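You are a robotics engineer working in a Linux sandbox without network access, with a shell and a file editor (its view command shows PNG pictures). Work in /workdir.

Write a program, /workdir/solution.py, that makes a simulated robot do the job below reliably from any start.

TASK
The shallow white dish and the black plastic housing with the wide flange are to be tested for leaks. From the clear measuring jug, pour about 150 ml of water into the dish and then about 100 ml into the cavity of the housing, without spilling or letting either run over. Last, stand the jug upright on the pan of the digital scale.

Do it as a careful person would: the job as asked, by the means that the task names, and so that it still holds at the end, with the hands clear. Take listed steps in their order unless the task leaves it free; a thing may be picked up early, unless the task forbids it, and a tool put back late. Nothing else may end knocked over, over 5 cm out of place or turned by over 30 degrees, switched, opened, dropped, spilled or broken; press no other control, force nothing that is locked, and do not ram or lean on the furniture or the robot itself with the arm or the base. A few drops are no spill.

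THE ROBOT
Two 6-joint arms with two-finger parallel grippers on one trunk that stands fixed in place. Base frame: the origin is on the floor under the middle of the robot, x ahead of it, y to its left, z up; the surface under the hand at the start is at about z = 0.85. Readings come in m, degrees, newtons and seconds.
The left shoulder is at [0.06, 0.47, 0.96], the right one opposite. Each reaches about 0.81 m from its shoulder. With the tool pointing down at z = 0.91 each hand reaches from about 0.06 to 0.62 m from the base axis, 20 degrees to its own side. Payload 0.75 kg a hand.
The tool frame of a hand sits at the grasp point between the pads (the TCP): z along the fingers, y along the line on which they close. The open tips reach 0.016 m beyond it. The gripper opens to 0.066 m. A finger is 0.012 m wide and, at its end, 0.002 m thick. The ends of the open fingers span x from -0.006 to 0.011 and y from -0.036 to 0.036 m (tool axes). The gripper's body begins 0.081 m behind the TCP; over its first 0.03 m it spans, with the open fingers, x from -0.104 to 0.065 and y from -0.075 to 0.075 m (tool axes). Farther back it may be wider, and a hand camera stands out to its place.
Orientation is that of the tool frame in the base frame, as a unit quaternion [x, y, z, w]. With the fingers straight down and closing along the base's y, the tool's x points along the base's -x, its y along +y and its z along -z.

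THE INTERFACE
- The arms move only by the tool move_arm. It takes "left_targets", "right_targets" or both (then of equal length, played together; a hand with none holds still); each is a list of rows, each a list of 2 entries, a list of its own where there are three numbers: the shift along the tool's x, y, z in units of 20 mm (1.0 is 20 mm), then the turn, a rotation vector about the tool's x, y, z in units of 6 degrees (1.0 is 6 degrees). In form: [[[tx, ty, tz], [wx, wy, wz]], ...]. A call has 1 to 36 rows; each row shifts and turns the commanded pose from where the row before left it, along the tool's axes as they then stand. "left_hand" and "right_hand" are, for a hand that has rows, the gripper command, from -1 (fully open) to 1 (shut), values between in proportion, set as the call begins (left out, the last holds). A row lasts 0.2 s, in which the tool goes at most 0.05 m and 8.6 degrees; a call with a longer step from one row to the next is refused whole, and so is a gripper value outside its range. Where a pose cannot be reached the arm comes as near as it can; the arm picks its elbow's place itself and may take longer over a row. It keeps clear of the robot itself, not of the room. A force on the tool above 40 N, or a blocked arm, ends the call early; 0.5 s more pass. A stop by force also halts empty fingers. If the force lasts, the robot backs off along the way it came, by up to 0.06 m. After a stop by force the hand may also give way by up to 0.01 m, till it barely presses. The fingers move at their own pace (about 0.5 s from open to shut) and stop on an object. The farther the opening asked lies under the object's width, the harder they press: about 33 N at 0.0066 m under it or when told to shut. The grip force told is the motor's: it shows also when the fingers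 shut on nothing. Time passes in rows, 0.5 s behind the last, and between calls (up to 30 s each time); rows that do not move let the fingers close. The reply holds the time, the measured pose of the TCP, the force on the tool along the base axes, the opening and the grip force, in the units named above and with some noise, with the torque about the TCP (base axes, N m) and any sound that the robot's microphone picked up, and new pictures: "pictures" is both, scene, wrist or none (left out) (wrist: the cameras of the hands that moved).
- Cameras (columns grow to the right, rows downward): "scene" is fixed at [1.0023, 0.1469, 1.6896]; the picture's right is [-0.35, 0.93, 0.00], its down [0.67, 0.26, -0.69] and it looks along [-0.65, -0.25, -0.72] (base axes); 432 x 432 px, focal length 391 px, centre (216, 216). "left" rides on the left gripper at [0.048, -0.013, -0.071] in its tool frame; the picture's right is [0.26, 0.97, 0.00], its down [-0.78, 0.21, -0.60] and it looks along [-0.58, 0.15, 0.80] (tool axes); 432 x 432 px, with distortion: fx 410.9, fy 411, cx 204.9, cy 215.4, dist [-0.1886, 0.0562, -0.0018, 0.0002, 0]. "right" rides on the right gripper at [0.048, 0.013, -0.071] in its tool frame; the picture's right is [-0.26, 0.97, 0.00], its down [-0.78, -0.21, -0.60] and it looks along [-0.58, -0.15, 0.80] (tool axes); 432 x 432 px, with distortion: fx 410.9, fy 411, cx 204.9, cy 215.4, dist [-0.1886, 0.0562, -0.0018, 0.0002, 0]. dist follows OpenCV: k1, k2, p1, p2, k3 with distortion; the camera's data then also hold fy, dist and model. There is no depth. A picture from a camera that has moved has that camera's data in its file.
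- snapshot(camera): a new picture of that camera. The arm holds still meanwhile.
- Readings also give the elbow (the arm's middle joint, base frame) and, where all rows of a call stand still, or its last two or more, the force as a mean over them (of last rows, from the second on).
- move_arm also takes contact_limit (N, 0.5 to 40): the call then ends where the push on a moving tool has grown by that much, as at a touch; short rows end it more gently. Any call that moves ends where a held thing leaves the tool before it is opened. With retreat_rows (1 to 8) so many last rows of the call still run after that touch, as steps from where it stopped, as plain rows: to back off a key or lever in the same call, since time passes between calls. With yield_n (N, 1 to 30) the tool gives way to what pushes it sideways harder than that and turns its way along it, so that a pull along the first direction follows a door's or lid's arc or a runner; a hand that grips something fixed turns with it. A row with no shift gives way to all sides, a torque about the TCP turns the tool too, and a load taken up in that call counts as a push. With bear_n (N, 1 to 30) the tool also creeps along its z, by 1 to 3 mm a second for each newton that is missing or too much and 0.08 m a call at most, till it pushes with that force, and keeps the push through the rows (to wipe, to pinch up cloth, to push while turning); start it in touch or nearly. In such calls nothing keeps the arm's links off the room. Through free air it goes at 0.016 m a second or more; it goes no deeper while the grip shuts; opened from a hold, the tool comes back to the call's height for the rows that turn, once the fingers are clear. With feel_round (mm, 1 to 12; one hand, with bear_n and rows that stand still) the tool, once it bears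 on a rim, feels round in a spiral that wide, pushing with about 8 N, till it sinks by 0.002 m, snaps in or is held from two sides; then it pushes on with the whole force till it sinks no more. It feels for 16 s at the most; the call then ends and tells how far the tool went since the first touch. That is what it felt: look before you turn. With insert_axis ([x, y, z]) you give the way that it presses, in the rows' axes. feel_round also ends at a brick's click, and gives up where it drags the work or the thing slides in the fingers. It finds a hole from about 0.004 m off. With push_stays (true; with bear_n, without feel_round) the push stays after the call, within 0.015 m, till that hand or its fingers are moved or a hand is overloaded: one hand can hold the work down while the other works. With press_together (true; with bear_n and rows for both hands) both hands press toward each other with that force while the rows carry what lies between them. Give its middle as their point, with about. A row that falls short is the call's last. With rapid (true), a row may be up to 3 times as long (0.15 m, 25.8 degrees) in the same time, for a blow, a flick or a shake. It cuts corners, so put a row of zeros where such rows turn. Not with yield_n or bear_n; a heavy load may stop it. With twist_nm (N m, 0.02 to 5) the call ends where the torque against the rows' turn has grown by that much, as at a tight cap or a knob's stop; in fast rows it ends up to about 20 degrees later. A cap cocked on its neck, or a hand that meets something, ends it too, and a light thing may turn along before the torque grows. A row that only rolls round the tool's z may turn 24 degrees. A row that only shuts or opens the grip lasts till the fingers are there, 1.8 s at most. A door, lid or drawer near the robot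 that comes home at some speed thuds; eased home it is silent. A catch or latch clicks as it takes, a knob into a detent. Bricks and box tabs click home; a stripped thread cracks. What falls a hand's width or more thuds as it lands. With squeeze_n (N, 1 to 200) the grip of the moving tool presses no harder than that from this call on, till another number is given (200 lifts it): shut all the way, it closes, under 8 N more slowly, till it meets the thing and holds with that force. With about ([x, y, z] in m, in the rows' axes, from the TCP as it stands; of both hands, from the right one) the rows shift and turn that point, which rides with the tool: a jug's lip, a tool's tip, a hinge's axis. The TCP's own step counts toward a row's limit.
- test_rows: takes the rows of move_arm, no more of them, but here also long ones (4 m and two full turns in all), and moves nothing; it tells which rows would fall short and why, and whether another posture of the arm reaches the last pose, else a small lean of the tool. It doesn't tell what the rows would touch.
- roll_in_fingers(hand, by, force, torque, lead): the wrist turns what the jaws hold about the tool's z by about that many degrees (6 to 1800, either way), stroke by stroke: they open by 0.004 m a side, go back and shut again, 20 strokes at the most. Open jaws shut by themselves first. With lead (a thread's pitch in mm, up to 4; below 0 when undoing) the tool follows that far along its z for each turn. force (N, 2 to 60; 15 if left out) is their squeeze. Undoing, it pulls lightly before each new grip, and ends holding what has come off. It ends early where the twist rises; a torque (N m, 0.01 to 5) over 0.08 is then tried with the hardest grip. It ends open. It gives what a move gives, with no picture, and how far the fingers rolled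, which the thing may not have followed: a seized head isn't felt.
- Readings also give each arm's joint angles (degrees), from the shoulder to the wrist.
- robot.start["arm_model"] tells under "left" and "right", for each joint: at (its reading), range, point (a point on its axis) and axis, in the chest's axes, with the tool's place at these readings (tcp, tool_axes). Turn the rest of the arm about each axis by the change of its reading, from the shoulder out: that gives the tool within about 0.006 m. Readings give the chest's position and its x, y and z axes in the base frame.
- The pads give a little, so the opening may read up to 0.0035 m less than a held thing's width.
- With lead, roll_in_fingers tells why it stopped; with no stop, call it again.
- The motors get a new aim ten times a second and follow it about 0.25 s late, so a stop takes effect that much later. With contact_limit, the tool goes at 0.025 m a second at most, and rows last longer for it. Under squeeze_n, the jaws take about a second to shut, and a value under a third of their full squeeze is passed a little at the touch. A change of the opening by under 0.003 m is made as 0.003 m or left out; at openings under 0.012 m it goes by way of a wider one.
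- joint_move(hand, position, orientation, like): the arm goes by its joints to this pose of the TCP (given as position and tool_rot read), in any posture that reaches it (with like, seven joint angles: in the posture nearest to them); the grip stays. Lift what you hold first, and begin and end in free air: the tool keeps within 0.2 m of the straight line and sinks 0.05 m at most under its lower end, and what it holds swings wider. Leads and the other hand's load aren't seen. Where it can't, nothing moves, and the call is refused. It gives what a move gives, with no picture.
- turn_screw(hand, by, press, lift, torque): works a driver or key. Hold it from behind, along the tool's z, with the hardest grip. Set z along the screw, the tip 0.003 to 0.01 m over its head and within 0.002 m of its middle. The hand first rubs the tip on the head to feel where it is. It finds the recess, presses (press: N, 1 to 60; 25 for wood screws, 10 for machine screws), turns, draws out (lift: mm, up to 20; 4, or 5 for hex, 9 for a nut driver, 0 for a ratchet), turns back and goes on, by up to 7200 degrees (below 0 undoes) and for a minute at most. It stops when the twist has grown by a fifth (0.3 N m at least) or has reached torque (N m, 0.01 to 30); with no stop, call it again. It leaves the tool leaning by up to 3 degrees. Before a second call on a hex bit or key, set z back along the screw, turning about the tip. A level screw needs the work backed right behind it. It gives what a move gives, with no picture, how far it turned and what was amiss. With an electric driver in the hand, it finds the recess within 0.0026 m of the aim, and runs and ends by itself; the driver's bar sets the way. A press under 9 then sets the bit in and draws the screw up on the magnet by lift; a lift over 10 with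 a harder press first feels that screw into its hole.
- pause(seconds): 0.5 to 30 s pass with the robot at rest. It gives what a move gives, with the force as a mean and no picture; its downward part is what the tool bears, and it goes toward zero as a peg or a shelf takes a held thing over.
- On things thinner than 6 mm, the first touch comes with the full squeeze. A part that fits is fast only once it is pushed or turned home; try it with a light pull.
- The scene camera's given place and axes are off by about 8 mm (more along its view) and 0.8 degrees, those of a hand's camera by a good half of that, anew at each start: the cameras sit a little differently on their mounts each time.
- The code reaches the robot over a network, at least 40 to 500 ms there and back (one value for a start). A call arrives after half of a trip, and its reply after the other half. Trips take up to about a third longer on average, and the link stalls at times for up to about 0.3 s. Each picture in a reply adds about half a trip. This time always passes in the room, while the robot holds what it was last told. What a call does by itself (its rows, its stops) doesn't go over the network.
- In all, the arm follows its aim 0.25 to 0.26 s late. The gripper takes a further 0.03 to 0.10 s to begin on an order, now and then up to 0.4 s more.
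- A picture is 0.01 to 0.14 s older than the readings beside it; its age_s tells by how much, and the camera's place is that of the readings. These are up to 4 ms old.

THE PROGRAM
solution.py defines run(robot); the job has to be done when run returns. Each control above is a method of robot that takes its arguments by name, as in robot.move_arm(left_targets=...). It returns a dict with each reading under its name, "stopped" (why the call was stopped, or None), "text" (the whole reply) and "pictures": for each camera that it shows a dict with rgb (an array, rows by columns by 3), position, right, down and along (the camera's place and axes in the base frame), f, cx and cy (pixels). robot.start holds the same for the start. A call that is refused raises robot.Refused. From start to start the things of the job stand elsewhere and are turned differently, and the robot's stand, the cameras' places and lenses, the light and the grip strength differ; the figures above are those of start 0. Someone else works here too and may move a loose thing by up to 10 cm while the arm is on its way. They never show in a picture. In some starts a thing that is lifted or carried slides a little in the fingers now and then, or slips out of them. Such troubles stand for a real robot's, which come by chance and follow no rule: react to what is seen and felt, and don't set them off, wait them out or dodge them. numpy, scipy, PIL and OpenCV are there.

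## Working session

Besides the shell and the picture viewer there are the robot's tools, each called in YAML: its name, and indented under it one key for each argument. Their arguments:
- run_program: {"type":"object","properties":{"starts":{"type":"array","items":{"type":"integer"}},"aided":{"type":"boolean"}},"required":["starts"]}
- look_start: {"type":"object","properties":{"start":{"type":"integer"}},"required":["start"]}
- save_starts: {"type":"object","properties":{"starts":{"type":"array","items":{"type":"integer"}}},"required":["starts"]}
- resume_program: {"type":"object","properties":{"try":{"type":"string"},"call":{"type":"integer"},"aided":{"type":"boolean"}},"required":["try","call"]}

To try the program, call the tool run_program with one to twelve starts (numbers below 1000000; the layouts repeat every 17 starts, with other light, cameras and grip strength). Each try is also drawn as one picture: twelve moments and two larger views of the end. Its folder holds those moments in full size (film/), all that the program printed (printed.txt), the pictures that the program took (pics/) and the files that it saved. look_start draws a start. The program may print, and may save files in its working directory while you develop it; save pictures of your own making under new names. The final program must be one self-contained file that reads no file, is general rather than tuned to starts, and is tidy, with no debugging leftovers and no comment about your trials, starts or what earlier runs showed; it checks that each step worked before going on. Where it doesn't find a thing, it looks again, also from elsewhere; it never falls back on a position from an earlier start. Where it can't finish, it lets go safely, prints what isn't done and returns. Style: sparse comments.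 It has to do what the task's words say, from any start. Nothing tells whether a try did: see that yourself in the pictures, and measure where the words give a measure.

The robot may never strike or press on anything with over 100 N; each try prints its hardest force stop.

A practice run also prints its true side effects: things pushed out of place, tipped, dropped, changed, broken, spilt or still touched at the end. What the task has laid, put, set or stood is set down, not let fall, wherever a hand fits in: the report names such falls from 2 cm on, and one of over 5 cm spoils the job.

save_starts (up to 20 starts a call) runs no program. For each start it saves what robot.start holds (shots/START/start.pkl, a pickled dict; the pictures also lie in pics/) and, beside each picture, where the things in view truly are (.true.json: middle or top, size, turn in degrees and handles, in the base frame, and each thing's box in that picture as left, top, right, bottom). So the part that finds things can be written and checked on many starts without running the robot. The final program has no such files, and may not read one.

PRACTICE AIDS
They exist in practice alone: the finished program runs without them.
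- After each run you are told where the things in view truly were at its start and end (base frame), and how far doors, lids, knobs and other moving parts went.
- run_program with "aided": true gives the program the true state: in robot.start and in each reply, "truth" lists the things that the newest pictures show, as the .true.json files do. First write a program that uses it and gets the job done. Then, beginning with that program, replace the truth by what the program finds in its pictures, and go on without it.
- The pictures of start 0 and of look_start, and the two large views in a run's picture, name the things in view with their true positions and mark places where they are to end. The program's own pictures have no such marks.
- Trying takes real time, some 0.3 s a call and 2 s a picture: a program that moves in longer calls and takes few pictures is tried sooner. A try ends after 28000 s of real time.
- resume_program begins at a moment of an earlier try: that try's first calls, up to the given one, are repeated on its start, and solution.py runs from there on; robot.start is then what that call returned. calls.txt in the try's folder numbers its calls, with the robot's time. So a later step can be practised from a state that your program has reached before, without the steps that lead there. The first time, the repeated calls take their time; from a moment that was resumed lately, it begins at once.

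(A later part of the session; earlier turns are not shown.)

View /tmp/a.png

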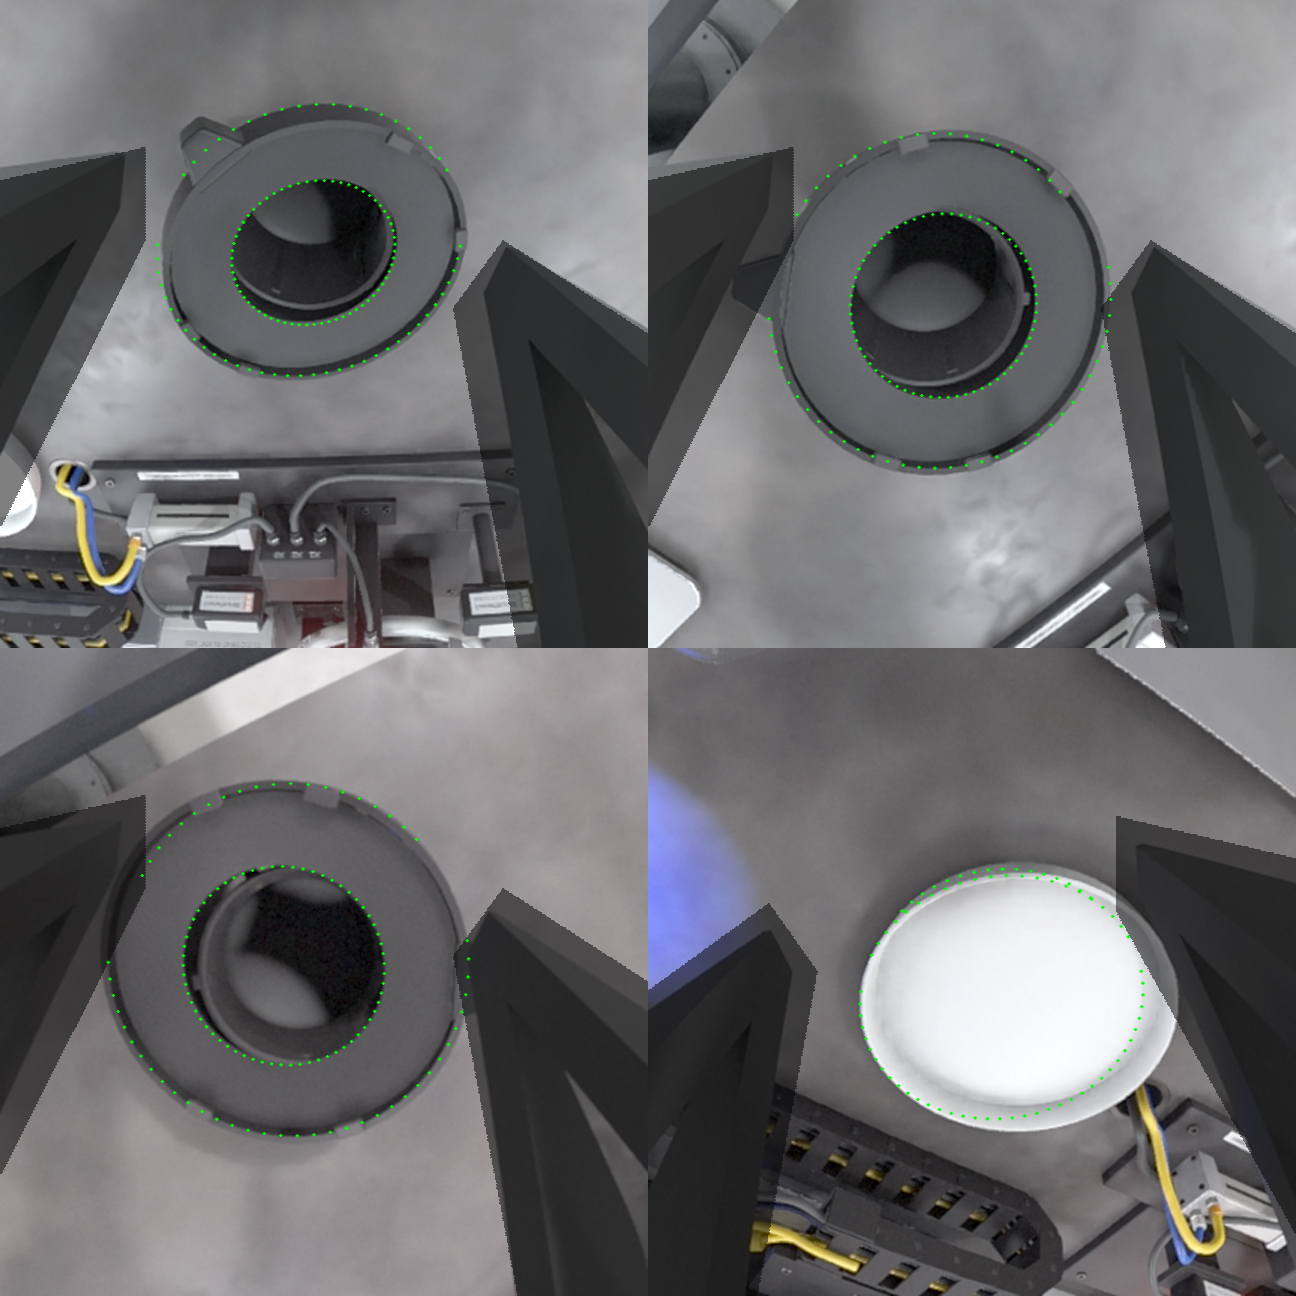

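```bash
cd /workdir; ls -la . dev src runs; cat dev/base.py
```

```text
.:
total 40
drwxr-xr-x  8 agent agent 4096 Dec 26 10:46 .
drwxr-xr-x 22 root  root  4096 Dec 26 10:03 ..
drwxr-xr-x  2 agent agent 4096 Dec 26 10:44 dev
drwxr-xr-x  2 agent agent 4096 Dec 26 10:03 pics
drwxr-xr-x  6 agent agent 4096 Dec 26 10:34 runs
drwxr-xr-x 22 agent agent 4096 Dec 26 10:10 shots
-rw-r--r--  1 agent agent 5832 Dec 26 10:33 solution.py
drwxr-xr-x  2 agent agent 4096 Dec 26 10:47 src
drwxr-xr-x  3 agent agent 4096 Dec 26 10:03 start0

dev:
total 56
drwxr-xr-x 2 agent agent 4096 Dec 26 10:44 .
drwxr-xr-x 8 agent agent 4096 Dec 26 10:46 ..
-rw-r--r-- 1 agent agent 4365 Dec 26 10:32 base.py
-rw-r--r-- 1 agent agent 1208 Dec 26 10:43 calj.pkl
-rw-r--r-- 1 agent agent 3170 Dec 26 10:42 calj.py
-rw-r--r-- 1 agent agent 1242 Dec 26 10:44 calj2.pkl
-rw-r--r-- 1 agent agent 3597 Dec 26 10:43 calj2.py
-rw-r--r-- 1 agent agent 1843 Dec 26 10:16 cam.py
-rw-r--r-- 1 agent agent 1204 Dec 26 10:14 e1.py
-rw-r--r-- 1 agent agent 1236 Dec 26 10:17 e2.py
-rw-r--r-- 1 agent agent 1577 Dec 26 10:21 e3.py
-rw-r--r-- 1 agent agent 1467 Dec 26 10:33 e4.py
-rw-r--r-- 1 agent agent  614 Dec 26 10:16 mont.py

runs:
total 24
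drwxr-xr-x 6 agent agent 4096 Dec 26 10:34 .
drwxr-xr-x 8 agent agent 4096 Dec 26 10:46 ..
drwxr-xr-x 4 agent agent 4096 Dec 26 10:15 002_start0
drwxr-xr-x 4 agent agent 4096 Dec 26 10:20 003_start9
drwxr-xr-x 4 agent agent 4096 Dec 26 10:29 004_start5
drwxr-xr-x 4 agent agent 4096 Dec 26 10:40 005_start5

src:
total 24
drwxr-xr-x 2 agent agent 4096 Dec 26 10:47 .
drwxr-xr-x 8 agent agent 4096 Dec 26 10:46 ..
-rw-r--r-- 1 agent agent 2383 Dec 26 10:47 a_geometry.py
-rw-r--r-- 1 agent agent 9608 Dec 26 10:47 b_vision.py
import numpy as np, cv2, pickle
from scipy.spatial.transform import Rotation as Rot
np.set_printoptions(precision=4, suppress=True, linewidth=200)
def rv(v): return Rot.from_rotvec(np.asarray(v,float)).as_matrix()
def Rx(a): return rv([np.radians(a),0,0])
def Ry(a): return rv([0,np.radians(a),0])
def Rz(a): return rv([0,0,np.radians(a)])
def logR(R): return Rot.from_matrix(R).as_rotvec()
def T_(R,p):
    T=np.eye(4); T[:3,:3]=R; T[:3,3]=p; return T
DOWN=np.diag([-1.,1,-1])
def pose(r,h): return T_(Rot.from_quat(r[h+'_tool_rot']).as_matrix(), r[h+'_position'])
def rows_between(A,B,v=0.03,w=6.0,n=None):
    d=B[:3,3]-A[:3,3]; r=logR(A[:3,:3].T@B[:3,:3])
    if n is None: n=int(max(1,np.ceil(np.linalg.norm(d)/v),np.ceil(np.degrees(np.linalg.norm(r))/w)))
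    out=[]
    for i in range(n):
        R=A[:3,:3]@rv(r*i/n)
        out.append([list(map(float,R.T@d/n/0.02)),list(map(float,np.degrees(r)/n/6))])
    return out
LOG=[]
class Bot:
    def __init__(s,robot):
        s.r=robot; s.last=robot.start
        s.cmd={h:pose(robot.start,h) for h in('left','right')}
    def go(s,h,T,v=0.03,w=6.0,grip=None,**kw):
        rows=rows_between(s.cmd[h],T,v,w)
        while rows:
            a={h+'_targets':rows[:36]}
            if grip is not None: a[h+'_hand']=grip
            s.last=s.r.move_arm(**a,**kw); rows=rows[36:]
            if s.last['stopped']: print('STOP',s.last['text']); break
        s.cmd[h]=T.copy()
        return s.last
    def grip(s,h,g,n=4,**kw):
        s.last=s.r.move_arm(**{h+'_targets':[[[0,0,0],[0,0,0]]]*n,h+'_hand':g},**kw); return s.last
    def err(s,h,tag=''):
        M=pose(s.last,h); C=s.cmd[h]
        print(tag,'t',s.last['time_s'],'pos',M[:3,3],'err mm',np.round((M[:3,3]-C[:3,3])*1000,1),'rot',np.round(np.degrees(logR(M[:3,:3]@C[:3,:3].T)),1),'q',s.last[h+'_joint angles'],'F',s.last[h+'_force'],'w',s.last[h+'_gripper_width'],s.last[h+'_grip_force'])
    def snap(s,c,tag=''):
        r=s.r.snapshot(camera=c); LOG.append((tag,c,r,s.last)); return r
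def dump(): pickle.dump(LOG,open('log.pkl','wb'))
def thing(r,name):
    t=r['truth']
    if isinstance(t,dict): t=t['things']
    return [x for x in t if x['name']==name][0]
def orth(M):
    u,_,vt=np.linalg.svd(M); return u@vt
TC={'right':T_(orth(np.array([[-0.2557,0.9668,0],[-0.7763,-0.2056,-0.596],[-0.576,-0.1525,0.803]]).T),[0.048,0.013,-0.071]),
    'left':T_(orth(np.array([[0.2557,0.9668,0],[-0.7763,0.2056,-0.596],[-0.576,0.1525,0.803]]).T),[0.048,-0.013,-0.071])}
SH={'right':np.array([0.06,-0.47,0.96]),'left':np.array([0.06,0.47,0.96])}
LIM=np.array([[-175,175],[-104,70],[2,178],[-175,175],[-105,126],[-175,175.]])
L1=np.hypot(.06,.3); A1=np.degrees(np.arctan2(.06,.3)); L2=0.3; L3=0.2
def ik(h,T,flip=False):
    w=T[:3,3]-L3*T[:3,2]-SH[h]; hd=np.degrees(np.arctan2(w[1],w[0])); r=np.hypot(w[0],w[1]); d=np.hypot(r,w[2])
    if d>L1+L2 or d<0.05: return None
    a=np.degrees(np.arccos((L1**2+d*d-L2**2)/(2*L1*d))); e=180-np.degrees(np.arccos((L1**2+L2**2-d*d)/(2*L1*L2)))
    up=np.degrees(np.arctan2(r,w[2]))-a; q2=up-A1; q3=e+A1
    M=(Rz(hd)@Ry(q2+q3)).T@T[:3,:3]
    q5=np.degrees(np.arccos(np.clip(M[2,2],-1,1))); q4=np.degrees(np.arctan2(M[1,2],M[0,2])); q6=np.degrees(np.arctan2(M[2,1],-M[2,0]))
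    if flip: q4,q5,q6=(q4+360)%360-180,-q5,(q6+360)%360-180
    s=1 if h=='right' else -1
    return np.array([s*hd,q2,q3,s*q4,q5,s*q6])
def look(h,cam,at,down=None):
    cam=np.array(cam,float); z=np.array(at,float)-cam; z/=np.linalg.norm(z)
    if down is None: down=[0,0,1]
    y=np.array(down,float); y-=z*(y@z); y/=np.linalg.norm(y)
    R=np.array([np.cross(y,z),y,z]).T
    return T_(R,cam)@np.linalg.inv(TC[h])
def jug_pose(r):
    t=thing(r,'measuring jug'); R=Rz(t['yaw']); c=np.array(t['centre']); c[2]=t['foot_top_z'][0]
    return T_(R,c+R@[-0.0165,0,0])
def rim_grasp(phi,depth,sgn=1,lean=0):
    r=0.059-depth*0.075
    R=Rz(phi)@Ry(4.3)@Rz(90*sgn)@Ry(lean)@DOWN
    return T_(R,Rz(phi)@[r,0,0.145-depth])
def tr(x,y,z): return T_(np.eye(3),[x,y,z])
def about(R,p): return T_(R,np.array(p)-R@np.array(p))
LIP=np.array([-0.071,0,0.144])
def pour_pose(lip,gam,th):
    R=Rz(gam+180)@Ry(-th)
    return T_(R,np.array(lip)-R@LIP)
def margin(h,T):
    w=T[:3,3]-L3*T[:3,2]-SH[h]; q=ik(h,T)
    if q is None: return -1-np.linalg.norm(w),None
    return min((0.6-np.linalg.norm(w))*500,np.min(q-LIM[:,0]),np.min(LIM[:,1]-q),abs(q[4])),q
```

```bash
cd /workdir; cat src/a_geometry.py src/b_vision.py; cat /tmp/c2.py; cat dev/e4.py
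```

```text
"""Pour 150 ml into the dish and 100 ml into the housing, then stand the jug on the scale."""
import itertools
from dataclasses import dataclass, field

import cv2
import numpy as np
from scipy.ndimage import gaussian_filter1d, map_coordinates
from scipy.spatial.transform import Rotation

inv = np.linalg.inv
norm = np.linalg.norm

TABLE = 0.85


# ---------------------------------------------------------------- geometry

def turn(vector):
    return Rotation.from_rotvec(np.asarray(vector, float)).as_matrix()


def turn_of(rotation):
    return Rotation.from_matrix(rotation).as_rotvec()


def about_axis(axis, degrees):
    c, s = np.cos(np.radians(degrees)), np.sin(np.radians(degrees))
    i, j = (axis + 1) % 3, (axis + 2) % 3
    rotation = np.eye(3)
    rotation[i, i], rotation[i, j], rotation[j, i], rotation[j, j] = c, -s, s, c
    return rotation


def rot_y(degrees):
    return about_axis(1, degrees)


def rot_z(degrees):
    return about_axis(2, degrees)


def frame(rotation=None, origin=(0, 0, 0)):
    pose = np.eye(4)
    if rotation is not None:
        pose[:3, :3] = rotation
    pose[:3, 3] = origin
    return pose


def apply(pose, points):
    return np.asarray(points) @ pose[:3, :3].T + pose[:3, 3]


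def shifted(pose, shift):
    return frame(pose[:3, :3], pose[:3, 3] + shift)


def unit(vectors):
    vectors = np.asarray(vectors, float)
    return vectors / np.maximum(norm(vectors, axis=-1, keepdims=True), 1e-12)


def wrap(degrees):
    return (degrees + 180) % 360 - 180


def heading(vector):
    return np.degrees(np.arctan2(vector[1], vector[0]))


def toward(degrees):
    return rot_z(degrees)[:, 0]


def angle_between(a, b):
    return np.degrees(np.arccos(np.clip(unit(a) @ unit(b), -1, 1)))


def distance(a, b):
    """Shift (m) and turn (degrees) between two poses."""
    return norm(a[:3, 3] - b[:3, 3]), np.degrees(norm(turn_of(a[:3, :3].T @ b[:3, :3])))


def blend(a, b, share):
    rotation = a[:3, :3] @ turn(share * turn_of(a[:3, :3].T @ b[:3, :3]))
    return frame(rotation, a[:3, 3] + share * (b[:3, 3] - a[:3, 3]))


def camera_axes(right, down, along):
    u, _, vt = np.linalg.svd(np.array([right, down, along], float).T)
    return u @ vt


def circle(radius, z, count=64):
    angle = np.linspace(0, 2 * np.pi, count, endpoint=False)
    return np.c_[radius * np.cos(angle), radius * np.sin(angle), z + 0 * angle]


# ---------------------------------------------------------------- pictures

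RIDGE, BRIGHT, DARK, EDGE = range(4)
DIRECTIONS = 16

# Where a hand's open fingers stand in its own picture.
FINGERS = {
    "right": [[(0, 228), (80, 170), (112, 215), (72, 432), (0, 432)],
              [(312, 112), (432, 140), (432, 390), (312, 175)]],
    "left": [[(0, 120), (96, 98), (96, 160), (0, 350)],
             [(335, 160), (432, 222), (432, 432), (345, 432), (302, 205)]],
}


class View:
    """A picture with its camera model. The pose is the one that the robot reads."""

    def __init__(self, picture, camera):
        self.camera = camera
        self.rgb = np.asarray(picture["rgb"], np.float32)
        self.pose = frame(camera_axes(picture["right"], picture["down"], picture["along"]),
                          picture["position"])
        self.focal = np.array([picture["f"], picture.get("fy", picture["f"])])
        self.centre = np.array([picture["cx"], picture["cy"]]) - 0.5
        self.dist = np.asarray(picture.get("dist", np.zeros(5)), float)
        gray = self.rgb.mean(2)
        self.gray = np.log(gray + 0.25 * np.median(gray) + 3)
        self.free = np.ones(gray.shape, np.uint8)
        for outline in FINGERS.get(camera, []):
            cv2.fillPoly(self.free, [np.array(outline, np.int32)], 0)
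        self._maps = {}

    def project(self, points):
        depth = np.maximum(points[..., 2], 1e-3)
        x, y = points[..., 0] / depth, points[..., 1] / depth
        r2 = np.minimum(x * x + y * y, 1.5)
        k1, k2, p1, p2, k3 = self.dist
        gain = 1 + r2 * (k1 + r2 * (k2 + r2 * k3))
        return np.stack([x * gain + 2 * p1 * x * y + p2 * (r2 + 2 * x * x),
                         y * gain + p1 * (r2 + 2 * y * y) + 2 * p2 * x * y], -1) * self.focal + self.centre

    def pixels(self, uv):
        """Rows, columns and whether the scene can be seen there."""
        height, width = self.free.shape
        col = np.clip(np.rint(uv[..., 0]), 0, width - 1).astype(int)
        row = np.clip(np.rint(uv[..., 1]), 0, height - 1).astype(int)
        inside = (col > 2) & (col < width - 3) & (row > 2) & (row < height - 3)
        return row, col, inside & (self.free[row, col] > 0)

    def outline(self, points, tangents):
        """Picture points, tangents and outward normals of a loop given in camera axes."""
        uv = self.project(points)
        along = unit(self.project(points + 1e-4 * tangents) - uv)
        return uv, along, np.stack([-along[..., 1], along[..., 0]], -1)

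    def evidence(self, kind, slack):
        """For each direction, how much each pixel looks like a contour of that kind."""
        if (kind, slack) in self._maps:
            return self._maps[kind, slack]
        maps = []
        disc = cv2.getStructuringElement(cv2.MORPH_ELLIPSE, (2 * slack + 1,) * 2)
        y, x = np.mgrid[-7:8, -7:8].astype(np.float32)
        for index in range(DIRECTIONS):
            c, s = toward(360 * index / DIRECTIONS)[:2]
            across, along = c * x + s * y, c * y - s * x

            def strip(offset, c=across, a=along):
                kernel = np.exp(-0.5 * ((c - offset) / 0.9) ** 2 - 0.5 * (a / 2.8) ** 2)
                return cv2.filter2D(self.gray, -1, kernel / kernel.sum())

            if kind == RIDGE:
                contrast = strip(0) - np.maximum(strip(-3), strip(3))
            else:
                contrast = strip(-1.5) - strip(1.5)
                contrast = {BRIGHT: contrast, DARK: -contrast, EDGE: np.abs(contrast)}[kind]
            maps.append(np.maximum(contrast, 0))
        maps = np.array(maps)
        maps = np.maximum(maps - np.roll(maps, DIRECTIONS // 4, 0), 0) * (maps >= 0.75 * maps.max(0))
        maps = maps / (maps + (0.03 if kind == RIDGE else 0.08))
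        maps = np.array([cv2.dilate(m, disc) for m in maps])
        clutter = cv2.blur(maps.mean(0), (21, 21))
        self._maps[kind, slack] = maps - clutter
        return self._maps[kind, slack]


@dataclass
class Contour:
    """Points of an object, running anticlockwise round what lies inside."""
    points: np.ndarray
    kind: int
    weight: object = 1.0
    tangents: np.ndarray = None

    def __post_init__(self):
        if self.tangents is None:
            self.tangents = unit(np.roll(self.points, -1, 0) - np.roll(self.points, 1, 0))
        self.weight = self.weight * np.ones(len(self.points))


def scan(view, contours, poses, slack=3):
    """Score the contours at many poses (base frame) at once."""
    poses = inv(view.pose) @ poses
    rotations = poses[:, :3, :3].transpose(0, 2, 1)
    total, seen, whole = 0, 0, 0
    for contour in contours:
        uv, _, normal = view.outline(contour.points @ rotations + poses[:, None, :3, 3],
                                     contour.tangents @ rotations)
        direction = np.rint(np.arctan2(normal[..., 1], normal[..., 0]) * DIRECTIONS / (2 * np.pi))
        row, col, visible = view.pixels(uv)
        value = view.evidence(contour.kind, slack)[direction.astype(int) % DIRECTIONS, row, col]
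        total = total + (value * visible) @ contour.weight
        seen = seen + visible @ contour.weight
        whole += contour.weight.sum()
    return total / (0.5 * seen + 0.5 * whole)


def match(view, contour, pose, reach):
    """The nearest fitting edge along each point's normal: place, normal, trust, visibility."""
    uv, along, normal = view.outline(apply(pose, contour.points), contour.tangents @ pose[:3, :3].T)
    offsets = np.arange(-reach - 6, reach + 6.01, 0.5)
    grid = (uv[:, None, None] + offsets[None, :, None, None] * normal[:, None, None]
            + np.arange(-2.5, 2.6, 1.25)[None, None, :, None] * along[:, None, None])
    profile = map_coordinates(view.gray, [grid[..., 1], grid[..., 0]], order=1, mode="nearest").mean(2)
    if contour.kind == RIDGE:
        profile = gaussian_filter1d(profile, 1.8, axis=1)
        contrast = profile - np.maximum(np.roll(profile, 7, 1), np.roll(profile, -7, 1))
        sharp = 2 * profile - np.roll(profile, 4, 1) - np.roll(profile, -4, 1)
    else:
        contrast = -5 * gaussian_filter1d(profile, 1.8, axis=1, order=1)
        sharp = contrast = {BRIGHT: contrast, DARK: -contrast, EDGE: np.abs(contrast)}[contour.kind]
    peak = (sharp >= np.roll(sharp, 1, 1)) & (sharp > np.roll(sharp, -1, 1)) & (np.abs(offsets) <= reach)
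    strength = np.maximum(contrast, 0) * peak
    strength = strength / (strength + 0.04)
    best = np.argmax(strength * np.exp(-0.4 * (offsets / reach) ** 2), 1).clip(1, len(offsets) - 2)
    index = np.arange(len(uv))
    before, at, after = (sharp[index, best + k] for k in (-1, 0, 1))
    fine = 0.25 * (after - before) / np.maximum(2 * at - before - after, 1e-9)
    offset = offsets[best] + np.clip(fine, -0.25, 0.25)
    visible = view.pixels(uv)[2]
    trust = np.clip((strength[index, best] - 0.2) / 0.4, 0, 1) * visible
    return uv + offset[:, None] * normal, normal, trust, visible, offset


@dataclass
class Sighting:
    view: View
    in_camera: np.ndarray
    shape: np.ndarray
    support: list
    seen: list
    spread: np.ndarray = field(default=None, repr=False)

    @property
    def pose(self):
        """The pose in the base frame as this camera's arm reads it."""
        return self.view.pose @ self.in_camera


def refine(view, model, pose, shape=(), shape_sd=(), tilt_sd=5.0, yaw_sd=30.0, shift_sd=0.05,
           reaches=(6, 4, 3, 2, 1.5), prior=None):
    """Fit the pose and the shape numbers of model(shape, eye) to the picture's edges."""
    to_camera = inv(view.pose)
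    prior = pose if prior is None else prior
    shape = first = np.array(shape, float)
    sd = np.r_[np.radians([tilt_sd, tilt_sd, yaw_sd]), [shift_sd] * 3, shape_sd]

    def moved(step):
        return frame(turn(step[:3]) @ pose[:3, :3], pose[:3, 3] + step[3:6]), shape + step[6:]

    for reach in reaches:
        eye = apply(inv(pose), view.pose[:3, 3])
        contours = model(shape, eye)
        found = [match(view, c, to_camera @ pose, reach) for c in contours]
        targets, normals = (np.vstack([f[k] for f in found]) for k in (0, 1))
        weights = np.concatenate([f[2] * c.weight for f, c in zip(found, contours)])

        def misfit(step):
            at, numbers = moved(step)
            points = np.vstack([c.points for c in (model(numbers, eye) if step[6:].any() else contours)])
            return np.sum((view.project(apply(to_camera @ at, points)) - targets) * normals, 1)

        step = np.zeros(len(sd))
        error = misfit(step)
        slopes = np.array([(misfit(1e-5 * axis) - error) / 1e-5 for axis in np.eye(len(sd))]).T
        strain = np.r_[turn_of(pose[:3, :3] @ prior[:3, :3].T), pose[:3, 3] - prior[:3, 3], shape - first]
        for softness in (1.0, 0.6, 0.4, 0.3, 0.3):
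            robust = weights / (1 + ((error + slopes @ step) / (softness * reach)) ** 2) ** 2
            information = slopes.T @ (robust[:, None] * slopes) + np.diag(sd ** -2.0)
            step = -np.linalg.solve(information, slopes.T @ (robust * error) + strain / sd ** 2)
        pose, shape = moved(step)
    support, seen = [], []
    for contour in model(shape, apply(inv(pose), view.pose[:3, 3])):
        _, _, trust, visible, offset = match(view, contour, to_camera @ pose, 2.5)
        counted = contour.weight * visible
        support.append(counted @ (trust * (np.abs(offset) < 1.1)) / max(counted.sum(), 1e-6))
        seen.append(counted.sum() / max(contour.weight.sum(), 1e-6))
    return Sighting(view, to_camera @ pose, shape, np.array(support), np.array(seen),
                    np.sqrt(np.diag(inv(information))))


import sys; sys.path.insert(0,'/workdir/dev')
exec(open('/workdir/src/a_geometry.py').read()); exec(open('/workdir/src/b_vision.py').read())
import pickle
from cam import big,dots,tile
np.set_printoptions(precision=4,suppress=True,linewidth=160)
D={}
for run in ('003_start9','002_start0'):
    for t,c,r,_ in pickle.load(open(f'/workdir/runs/{run}/log.pkl','rb')): D[t]=View(r['pictures'][c],c)
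def grid(c,half,step,zs,yaws=(0,)):
    g=np.arange(-half,half+1e-6,step)
    return np.array([frame(rot_z(a),(c[0]+x,c[1]+y,0.85+z)) for x in g for y in g for z in zs for a in yaws])
def hous(s,eye):
    P=circle(0.069,0.096); far=P[:,:2]@unit(eye[:2])<0.01
    return [Contour(circle(s[0],s[1]),DARK),Contour(P,DARK,far*1.0),Contour(circle(0.069,s[2]),DARK,(P[:,:2]@unit(eye[:2])>0.04)*1.0)]
def dish(s,eye):
    P=circle(0.092,0.022); c=P[:,:2]@unit(eye[:2])/0.092
    return [Contour(P,BRIGHT,(c<0.3)*1.0),Contour(circle(s[0],0.0),BRIGHT,(c>0.7)*1.0),Contour(circle(s[1],0.022),BRIGHT,(c>0.5)*1.0)]
ims=[]
for n,m,c,s0 in [('e',hous,(0.367,0.23),[0.037,0.096,0.078]),('f',hous,(0.367,0.23),[0.037,0.096,0.078]),('h1',hous,(0.346,0.32),[0.037,0.096,0.078]),('dish',dish,(0.596,-0.081),[0.085,0.091])]:
    v=D[n]; G=grid(c,0.05,0.003,np.arange(-0.03,0.021,0.005)); eye=v.pose[:3,3]-[c[0],c[1],0.85]
    sc=scan(v,m(s0,eye)[:2],G); T=G[np.argmax(sc)]
    S=refine(v,m,T,s0,[0.005,0.0005 if m is hous else 0.005,0.01][:len(s0)],reaches=(8,6,4,3,2,1.5))
    print(n,sc.max(),S.pose[:3,3],np.degrees(turn_of(S.pose[:3,:3])),S.shape,np.round(S.support,2))
    im=big(v.rgb,1.5,0.6); im[cv2.resize(v.free,None,fx=1.5,fy=1.5)==0]//=2
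    for C in m(S.shape,eye): dots(im,v.project(apply(S.in_camera,C.points[C.weight>0])),1.5)
    ims.append(im)
cv2.imwrite('/tmp/a.png',tile(ims,2))
def run(robot):
    b=Bot(robot); h='right'
    def rep(tag,cams=('scene',)):
        for c in cams: r=b.snap(c,tag)
        t=thing(r,'measuring jug'); M=pose(b.last,h)
        print(tag,t['centre'],'yaw',t['yaw'],'tilt',t['tilt'],t['foot_top_z'],t['handles'][0],'tcp',M[:3,3],'err',np.round((M-b.cmd[h])[:3,3]*1000,1),'F',b.last[h+'_force'],b.last[h+'_grip_force'],b.last[h+'_gripper_width'])
    J=jug_pose(robot.start)
    G=rim_grasp(-79,0.035,1)
    for sq in (200,14,8):
        T=J@G
        b.go(h,tr(0,0,0.10)@T,grip=-0.5); b.go(h,tr(0,0,-0.005)@T,v=0.015); rep('at')
        b.grip(h,1,8,squeeze_n=sq); rep('shut %d'%sq,('right','scene'))
        Jl=tr(0,0,0.06)@J
        b.go(h,Jl@G,v=0.006); rep('lifted')
        Jt=Jl@about(Ry(-55),[-0.02,0,0.07]); b.go(h,Jt@G,v=0.008,w=3); rep('tilt')
        b.last=robot.pause(seconds=10); rep('wait')
        b.go(h,Jl@G,v=0.008,w=3); rep('back')
        if sq==200:
            Jp=T_(Rz(-20)@J[:3,:3],[0.11,-0.05,0.90]); b.go(h,T_(Jp[:3,:3],[0.3,-0.2,0.92])@G,v=0.01,w=3); b.go(h,Jp@G,v=0.01,w=3); rep('over platform')
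            for z in (0.86,0.85,0.84,0.835,0.83,0.825,0.82):
                Jp[2,3]=z; b.go(h,Jp@G,v=0.004); rep('z %.3f'%z)
            Jp[2,3]=0.92; b.go(h,Jp@G,v=0.006); b.go(h,T_(Jp[:3,:3],[0.3,-0.2,0.92])@G,v=0.01,w=3); b.go(h,Jl@G,v=0.01,w=3)
        b.go(h,J@G,v=0.005); rep('down')
        b.grip(h,-0.5,4); b.go(h,tr(0,0,0.10)@T,v=0.015); r=b.snap('scene'); J=jug_pose(r)
    dump()
```

View /workdir/start0/pics/000_scene.png

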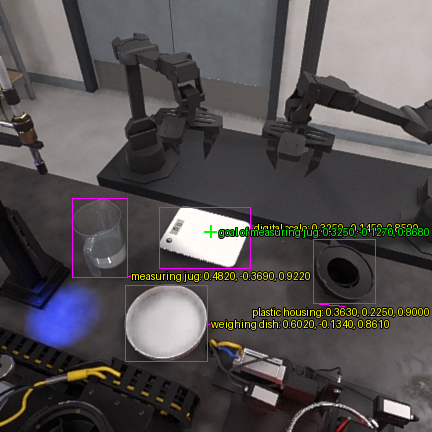

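```bash
cd /workdir; for r in runs/*; do echo $r; ls $r/pics | grep png | tr '\n' ' '; echo; done; cat runs/005_start5/printed.txt | cut -c1-330; cat dev/mont.py dev/cam.py; cat shots/0/pics/000_scene.true.json
```

```text
runs/002_start0
000_left.png 000_right.png 000_scene.png 007_right.png 012_right.png 015_right.png 017_right.png 019_left.png 022_left.png 023_scene.png 
runs/003_start9
000_left.png 000_right.png 000_scene.png 002_right.png 004_right.png 007_right.png 009_right.png 011_right.png 015_right.png 018_right.png 022_left.png 026_left.png 031_left.png 033_left.png 036_left.png 037_scene.png 
runs/004_start5
000_left.png 000_right.png 000_scene.png 004_right.png 005_scene.png 007_right.png 008_scene.png 010_right.png 011_scene.png 013_right.png 014_scene.png 016_right.png 017_scene.png 020_scene.png 022_scene.png 024_scene.png 027_scene.png 031_right.png 032_scene.png 034_right.png 035_scene.png 037_right.png 038_scene.png 040_right.png 041_scene.png 043_right.png 044_scene.png 047_scene.png 049_scene.png 051_scene.png 054_scene.png 058_right.png 059_scene.png 061_right.png 062_scene.png 064_right.png 065_scene.png 067_right.png 068_scene.png 070_right.png 071_scene.png 074_scene.png 076_scene.png 078_scene.png 081_scene.png 
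runs/005_start5
000_left.png 000_right.png 000_scene.png 004_scene.png 006_right.png 007_scene.png 009_scene.png 011_scene.png 014_scene.png 016_scene.png 020_scene.png 022_scene.png 024_scene.png 026_scene.png 028_scene.png 030_scene.png 032_scene.png 034_scene.png 041_scene.png 044_scene.png 047_scene.png 049_right.png 050_scene.png 052_scene.png 054_scene.png 057_scene.png 059_scene.png 061_scene.png 064_scene.png 067_scene.png 069_right.png 070_scene.png 072_scene.png 074_scene.png 077_scene.png 079_scene.png 081_scene.png 084_scene.png 
at [0.364, -0.318, 0.922] yaw -81.0 tilt 0 [0.85, 0.995] [0.376, -0.398, 0.93] tcp [ 0.3088 -0.3193  0.9616] err [0.4 1.7 6.6] F [2.2, -0.7, 7.1] 0.0 0.05
shut 200 [0.364, -0.305, 0.924] yaw -68.0 tilt 2 [0.849, 0.999] [0.393, -0.38, 0.931] tcp [ 0.3086 -0.3191  0.9599] err [0.2 1.9 4.9] F [1.1, -0.4, 6.0] 25.0 0.004
lifted [0.359, -0.309, 0.969] yaw -68.0 tilt 2 [0.895, 1.043] [0.388, -0.383, 0.976] tcp [ 0.3055 -0.3219  1.0082] err [ -2.9  -0.9 -11.8] F [-0.1, -0.4, -14.8] 25.5 0.004
tilt [0.352, -0.295, 0.984] yaw -57.0 tilt 42 [0.861, 1.107] [0.387, -0.344, 1.038] tcp [ 0.2984 -0.2775  1.0257] err [-2.9 -1.8 -2.4] F [-6.6, -14.8, -8.8] 25.2 0.0042
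wait [0.353, -0.293, 0.985] yaw -57.0 tilt 41 [0.862, 1.108] [0.387, -0.342, 1.039] tcp [ 0.2989 -0.2757  1.0267] err [-2.4 -0.  -1.4] F [-2.4, -7.1, -4.7] 24.4 0.0042
back [0.359, -0.298, 0.972] yaw -65.0 tilt 13 [0.88, 1.063] [0.393, -0.37, 0.96] tcp [ 0.3083 -0.3208  1.0142] err [-0.1  0.2 -5.8] F [12.6, 8.7, 1.5] 25.2 0.0042
over platform [0.158, -0.093, 0.968] yaw -85.0 tilt 11 [0.878, 1.057] [0.165, -0.174, 0.961] tcp [ 0.1082 -0.0952  1.0127] err [ 54.6 -45.2   2.7] F [-0.1, -16.8, -12.1] 25.0 0.0042
z 0.860 [0.157, -0.09, 0.933] yaw -85.0 tilt 11 [0.843, 1.024] [0.165, -0.17, 0.925] tcp [ 0.1075 -0.0924  0.9788] err [ 53.9 -42.4   8.8] F [-1.0, 3.1, 2.1] 25.1 0.0042
z 0.850 [0.157, -0.09, 0.922] yaw -85.0 tilt 11 [0.832, 1.013] [0.165, -0.17, 0.915] tcp [ 0.1078 -0.0925  0.9679] err [ 54.2 -42.5   7.9] F [-0.4, 4.0, 2.6] 25.0 0.0042
z 0.840 [0.157, -0.089, 0.914] yaw -85.0 tilt 11 [0.823, 1.004] [0.165, -0.169, 0.906] tcp [ 0.1076 -0.0923  0.9591] err [ 54.  -42.3   9.1] F [-0.7, 4.1, 2.0] 24.6 0.0042
z 0.835 [0.157, -0.089, 0.91] yaw -85.0 tilt 11 [0.82, 1.001] [0.165, -0.169, 0.902] tcp [ 0.1076 -0.0914  0.9552] err [ 54.  -41.4  10.2] F [-0.4, 5.0, 4.9] 25.3 0.0042
z 0.830 [0.156, -0.088, 0.909] yaw -85.0 tilt 10 [0.821, 0.998] [0.163, -0.168, 0.902] tcp [ 0.1058 -0.0902  0.9531] err [ 52.2 -40.2  13.1] F [-2.6, 5.4, 9.7] 25.0 0.0042
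z 0.825 [0.155, -0.087, 0.908] yaw -85.0 tilt 9 [0.821, 0.995] [0.162, -0.167, 0.903] tcp [ 0.1049 -0.0883  0.9518] err [ 51.3 -38.3  16.8] F [-3.3, 7.1, 12.3] 24.7 0.004
z 0.820 [0.154, -0.085, 0.908] yaw -85.0 tilt 8 [0.823, 0.992] [0.161, -0.165, 0.904] tcp [ 0.1037 -0.0864  0.9498] err [ 50.1 -36.4  19.8] F [-4.1, 9.5, 14.9] 25.0 0.004
down [0.419, -0.34, 0.926] yaw -65.0 tilt 7 [0.842, 1.01] [0.453, -0.414, 0.924] tcp [ 0.3648 -0.36    0.9713] err [ 56.4 -39.   11.3] F [1.9, 1.8, 11.5] 24.3 0.004
STOP time_s: 78.1
left_position: [0.2773, 0.0872, 1.1215]
left_tool_rot: [0.0, 1.0, 0.006, -0.002]
left_force: [1.1, -0.6, 0.0]
left_ft_torque: [-0.02, 0.02, 0.02]
left_gripper_width: 0.0659
left_grip_force: 0.0
left_joint angles: [60.5, 20.3, 0.0, 50.1, -0.2, 110.3, 60.4]
left_elbow: [0.1391, 0.3308, 1.221]
right_position: [0.4298, -0.3965, 1.0053]
right_tool_rot: [0.458, 0.886, 0.061, 0.043]
right_force: [-8.0, -1.7, -2.9]
right_ft_torque: [0.05, -0.43, 0.01]
right_gripper_width: 0.0493
right_grip_force: 0.2
right_joint angles: [9.9, -1.0, 0.0, 102.2, 2.8, 70.7, 63.8]
right_elbow: [0.1141, -0.461, 1.261]
right joints allow a turn about the tool's z of: [110.0, -240.0]
chest position: [-0.0001, -0.0002, 0.96]
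chest axes: [[1.0, 0.0, 0.0001], [0.0, 1.0, -0.0001], [-0.0001, 0.0001, 1.0]]
stops so far: 1, the hardest at 44 N
stopped in row 8 (right hand): the force on the tool passed its limit at 44 N (the readings are from after the stop); the commanded pose is now the measured one
at [0.422, -0.337, 0.924] yaw -64.0 tilt 3 [0.846, 1.003] [0.458, -0.409, 0.928] tcp [ 0.4298 -0.3965  1.0053] err [ 64.4 -44.3  50.3] F [-8.0, -1.7, -2.9] 0.2 0.0493
shut 14 [0.413, -0.344, 0.922] yaw -68.0 tilt 0 [0.85, 0.995] [0.444, -0.418, 0.93] tcp [ 0.432  -0.396   1.0103] err [ 66.6 -43.8  55.3] F [-0.5, -1.4, 3.5] 19.7 0.0
lifted [0.412, -0.344, 0.922] yaw -68.0 tilt 0 [0.85, 0.995] [0.442, -0.419, 0.93] tcp [ 0.4264 -0.3965  1.0595] err [ 61.  -44.3  39.5] F [-1.2, 1.3, -9.5] 19.5 0.0
tilt [0.412, -0.344, 0.922] yaw -68.0 tilt 0 [0.85, 0.995] [0.442, -0.419, 0.93] tcp [ 0.4072 -0.3549  1.0822] err [ 61.2 -44.3  54.1] F [3.7, 0.4, 5.2] 19.7 0.0
wait [0.412, -0.344, 0.922] yaw -68.0 tilt 0 [0.85, 0.995] [0.442, -0.419, 0.93] tcp [ 0.4063 -0.3552  1.0804] err [ 60.3 -44.6  52.3] F [-0.4, -1.6, 2.1] 19.4 0.0
back [0.412, -0.344, 0.922] yaw -68.0 tilt 0 [0.85, 0.995] [0.442, -0.419, 0.93] tcp [ 0.4235 -0.3961  1.0708] err [ 58.1 -43.9  50.8] F [-14.4, -1.8, -9.2] 19.9 0.0
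down [0.412, -0.344, 0.922] yaw -68.0 tilt 0 [0.85, 0.995] [0.442, -0.419, 0.93] tcp [ 0.4309 -0.3953  1.0182] err [ 65.5 -43.1  58.2] F [3.7, 0.4, 6.8] 20.0 0.0
at [0.412, -0.344, 0.922] yaw -68.0 tilt 0 [0.85, 0.995] [0.442, -0.419, 0.93] tcp [ 0.4252 -0.403   1.0105] err [ 66.7 -43.6  55.5] F [2.7, -0.4, 7.4] 0.1 0.0496
shut 8 [0.412, -0.344, 0.922] yaw -68.0 tilt 0 [0.85, 0.995] [0.442, -0.419, 0.93] tcp [ 0.4244 -0.4019  1.0072] err [ 65.9 -42.5  52.2] F [-2.3, -0.6, 0.4] 6.1 0.0
lifted [0.412, -0.344, 0.922] yaw -68.0 tilt 0 [0.85, 0.995] [0.442, -0.419, 0.93] tcp [ 0.4193 -0.4029  1.0589] err [ 60.8 -43.5  38.9] F [-1.0, 1.4, -8.7] 5.8 0.0
tilt [0.412, -0.344, 0.922] yaw -68.0 tilt 0 [0.85, 0.995] [0.442, -0.419, 0.93] tcp [ 0.4026 -0.3612  1.0824] err [ 61.2 -44.3  54.3] F [2.3, 1.1, 5.6] 5.7 0.0
wait [0.412, -0.344, 0.922] yaw -68.0 tilt 0 [0.85, 0.995] [0.442, -0.419, 0.93] tcp [ 0.4013 -0.3608  1.0808] err [ 59.9 -43.9  52.7] F [-0.3, -2.1, 1.8] 6.2 0.0
back [0.412, -0.344, 0.922] yaw -68.0 tilt 0 [0.85, 0.995] [0.442, -0.419, 0.93] tcp [ 0.4173 -0.4031  1.0692] err [ 58.8 -43.7  49.2] F [-12.4, -2.6, -9.3] 5.9 0.0
down [0.412, -0.344, 0.922] yaw -68.0 tilt 0 [0.85, 0.995] [0.442, -0.419, 0.93] tcp [ 0.4247 -0.4026  1.0165] err [ 66.2 -43.2  56.5] F [3.0, 0.2, 7.0] 5.7 0.0
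import sys,glob,os
from PIL import Image, ImageDraw
def mont(files,out,cols=3,size=432,gamma=1.0):
    n=len(files); rows=(n+cols-1)//cols
    W=Image.new('RGB',(cols*size,rows*size))
    for i,f in enumerate(files):
        im=Image.open(f).convert('RGB').resize((size,size),Image.LANCZOS)
        if gamma!=1: im=im.point(lambda v:int(255*(v/255)**gamma))
        ImageDraw.Draw(im).text((3,3),os.path.basename(f),fill=(255,255,0))
        W.paste(im,((i%cols)*size,(i//cols)*size))
    W.save(out)
if __name__=='__main__':
    mont(sys.argv[5:],sys.argv[1],int(sys.argv[2]),int(sys.argv[3]),float(sys.argv[4]))
import numpy as np, cv2, json, pickle
from base import *
class Cam:
    def __init__(s,p):
        s.rgb=p.get('rgb'); s.T=T_(np.array([p['right'],p['down'],p['along']],float).T,p['position'])
        u,_,vt=np.linalg.svd(s.T[:3,:3]); s.T[:3,:3]=u@vt
        s.f=np.array([p['f'],p.get('fy',p['f'])]); s.c=np.array([p['cx'],p['cy']]); s.d=np.array(p.get('dist',[0]*5),float)
    def pc(s,X):
        z=np.maximum(X[...,2],1e-3); x=X[...,0]/z; y=X[...,1]/z; r2=np.minimum(x*x+y*y,1.5); k1,k2,p1,p2,k3=s.d
        g=1+r2*(k1+r2*(k2+r2*k3))
        return np.stack([x*g+2*p1*x*y+p2*(r2+2*x*x),y*g+p1*(r2+2*y*y)+2*p2*x*y],-1)*s.f+s.c
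    def proj(s,X,T=None):
        T=s.T if T is None else T
        return s.pc((np.asarray(X,float)-T[:3,3])@T[:3,:3])
    def ray(s,uv):
        K=np.array([[s.f[0],0,s.c[0]],[0,s.f[1],s.c[1]],[0,0,1]])
        n=cv2.undistortPointsIter(np.asarray(uv,float).reshape(-1,1,2),K,s.d,None,None,(3,30,1e-8)).reshape(-1,2)
        return np.c_[n,np.ones(len(n))]
    def onz(s,uv,z,T=None):
        T=s.T if T is None else T
        d=s.ray(uv)@T[:3,:3].T
        return T[:3,3]+d*((z-T[2,3])/d[:,2])[:,None]
def circ(c,r,n=90):
    a=np.linspace(0,2*np.pi,n,endpoint=False)
    return np.c_[c[0]+r*np.cos(a),c[1]+r*np.sin(a),np.full(n,c[2])]
def big(rgb,k=2,gamma=0.7):
    im=(255*(rgb/255.)**gamma).astype(np.uint8)
    return cv2.resize(im[...,::-1],None,fx=k,fy=k,interpolation=cv2.INTER_CUBIC)
def dots(im,uv,k,col=(0,255,0),r=1,off=0.5):
    for p in np.asarray(uv).reshape(-1,2):
        if np.all(np.abs(p)<5000): cv2.circle(im,(int(round(((p[0]+off)*k-0.5)*16)),int(round(((p[1]+off)*k-0.5)*16))),int(r*16),col,-1,cv2.LINE_AA,4)
def tile(ims,cols):
    ims=list(ims)
    while len(ims)%cols: ims.append(np.zeros_like(ims[0]))
    return np.vstack([np.hstack(ims[i:i+cols]) for i in range(0,len(ims),cols)])
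{"time_s": 0.0, "things": [{"name": "measuring jug", "centre": [0.482, -0.369, 0.922], "size": [0.173, 0.12, 0.145], "yaw": 17.0, "tilt": 0, "foot_top_z": [0.85, 0.995], "handles": [[0.559, -0.345, 0.93]], "box": [72, 198, 127, 277]}, {"name": "weighing dish", "centre": [0.602, -0.134, 0.861], "size": [0.188, 0.183, 0.022], "yaw": 88.0, "tilt": 0, "foot_top_z": [0.85, 0.872], "box": [125, 285, 207, 361]}, {"name": "plastic housing", "centre": [0.363, 0.225, 0.9], "size": [0.161, 0.144, 0.1], "yaw": 31.0, "tilt": 0, "foot_top_z": [0.85, 0.95], "box": [313, 239, 375, 303]}, {"name": "digital scale pan", "top": [0.325, -0.127, 0.868], "size": [0.146, 0.14], "yaw": 0.0}, {"name": "digital scale", "centre": [0.325, -0.145, 0.859], "size": [0.17, 0.22, 0.018], "yaw": 0.0, "tilt": 0, "foot_top_z": [0.85, 0.868], "box": [159, 207, 250, 268]}, {"name": "digital scale tare button", "centre": [0.38, -0.231, 0.869], "handles": [[0.38, -0.231, 0.871]], "moves": "slides", "axis": [0.0, 0.0, -1.0], "now": -0.0, "shut_open": [0.0, 0.002]}]}
```

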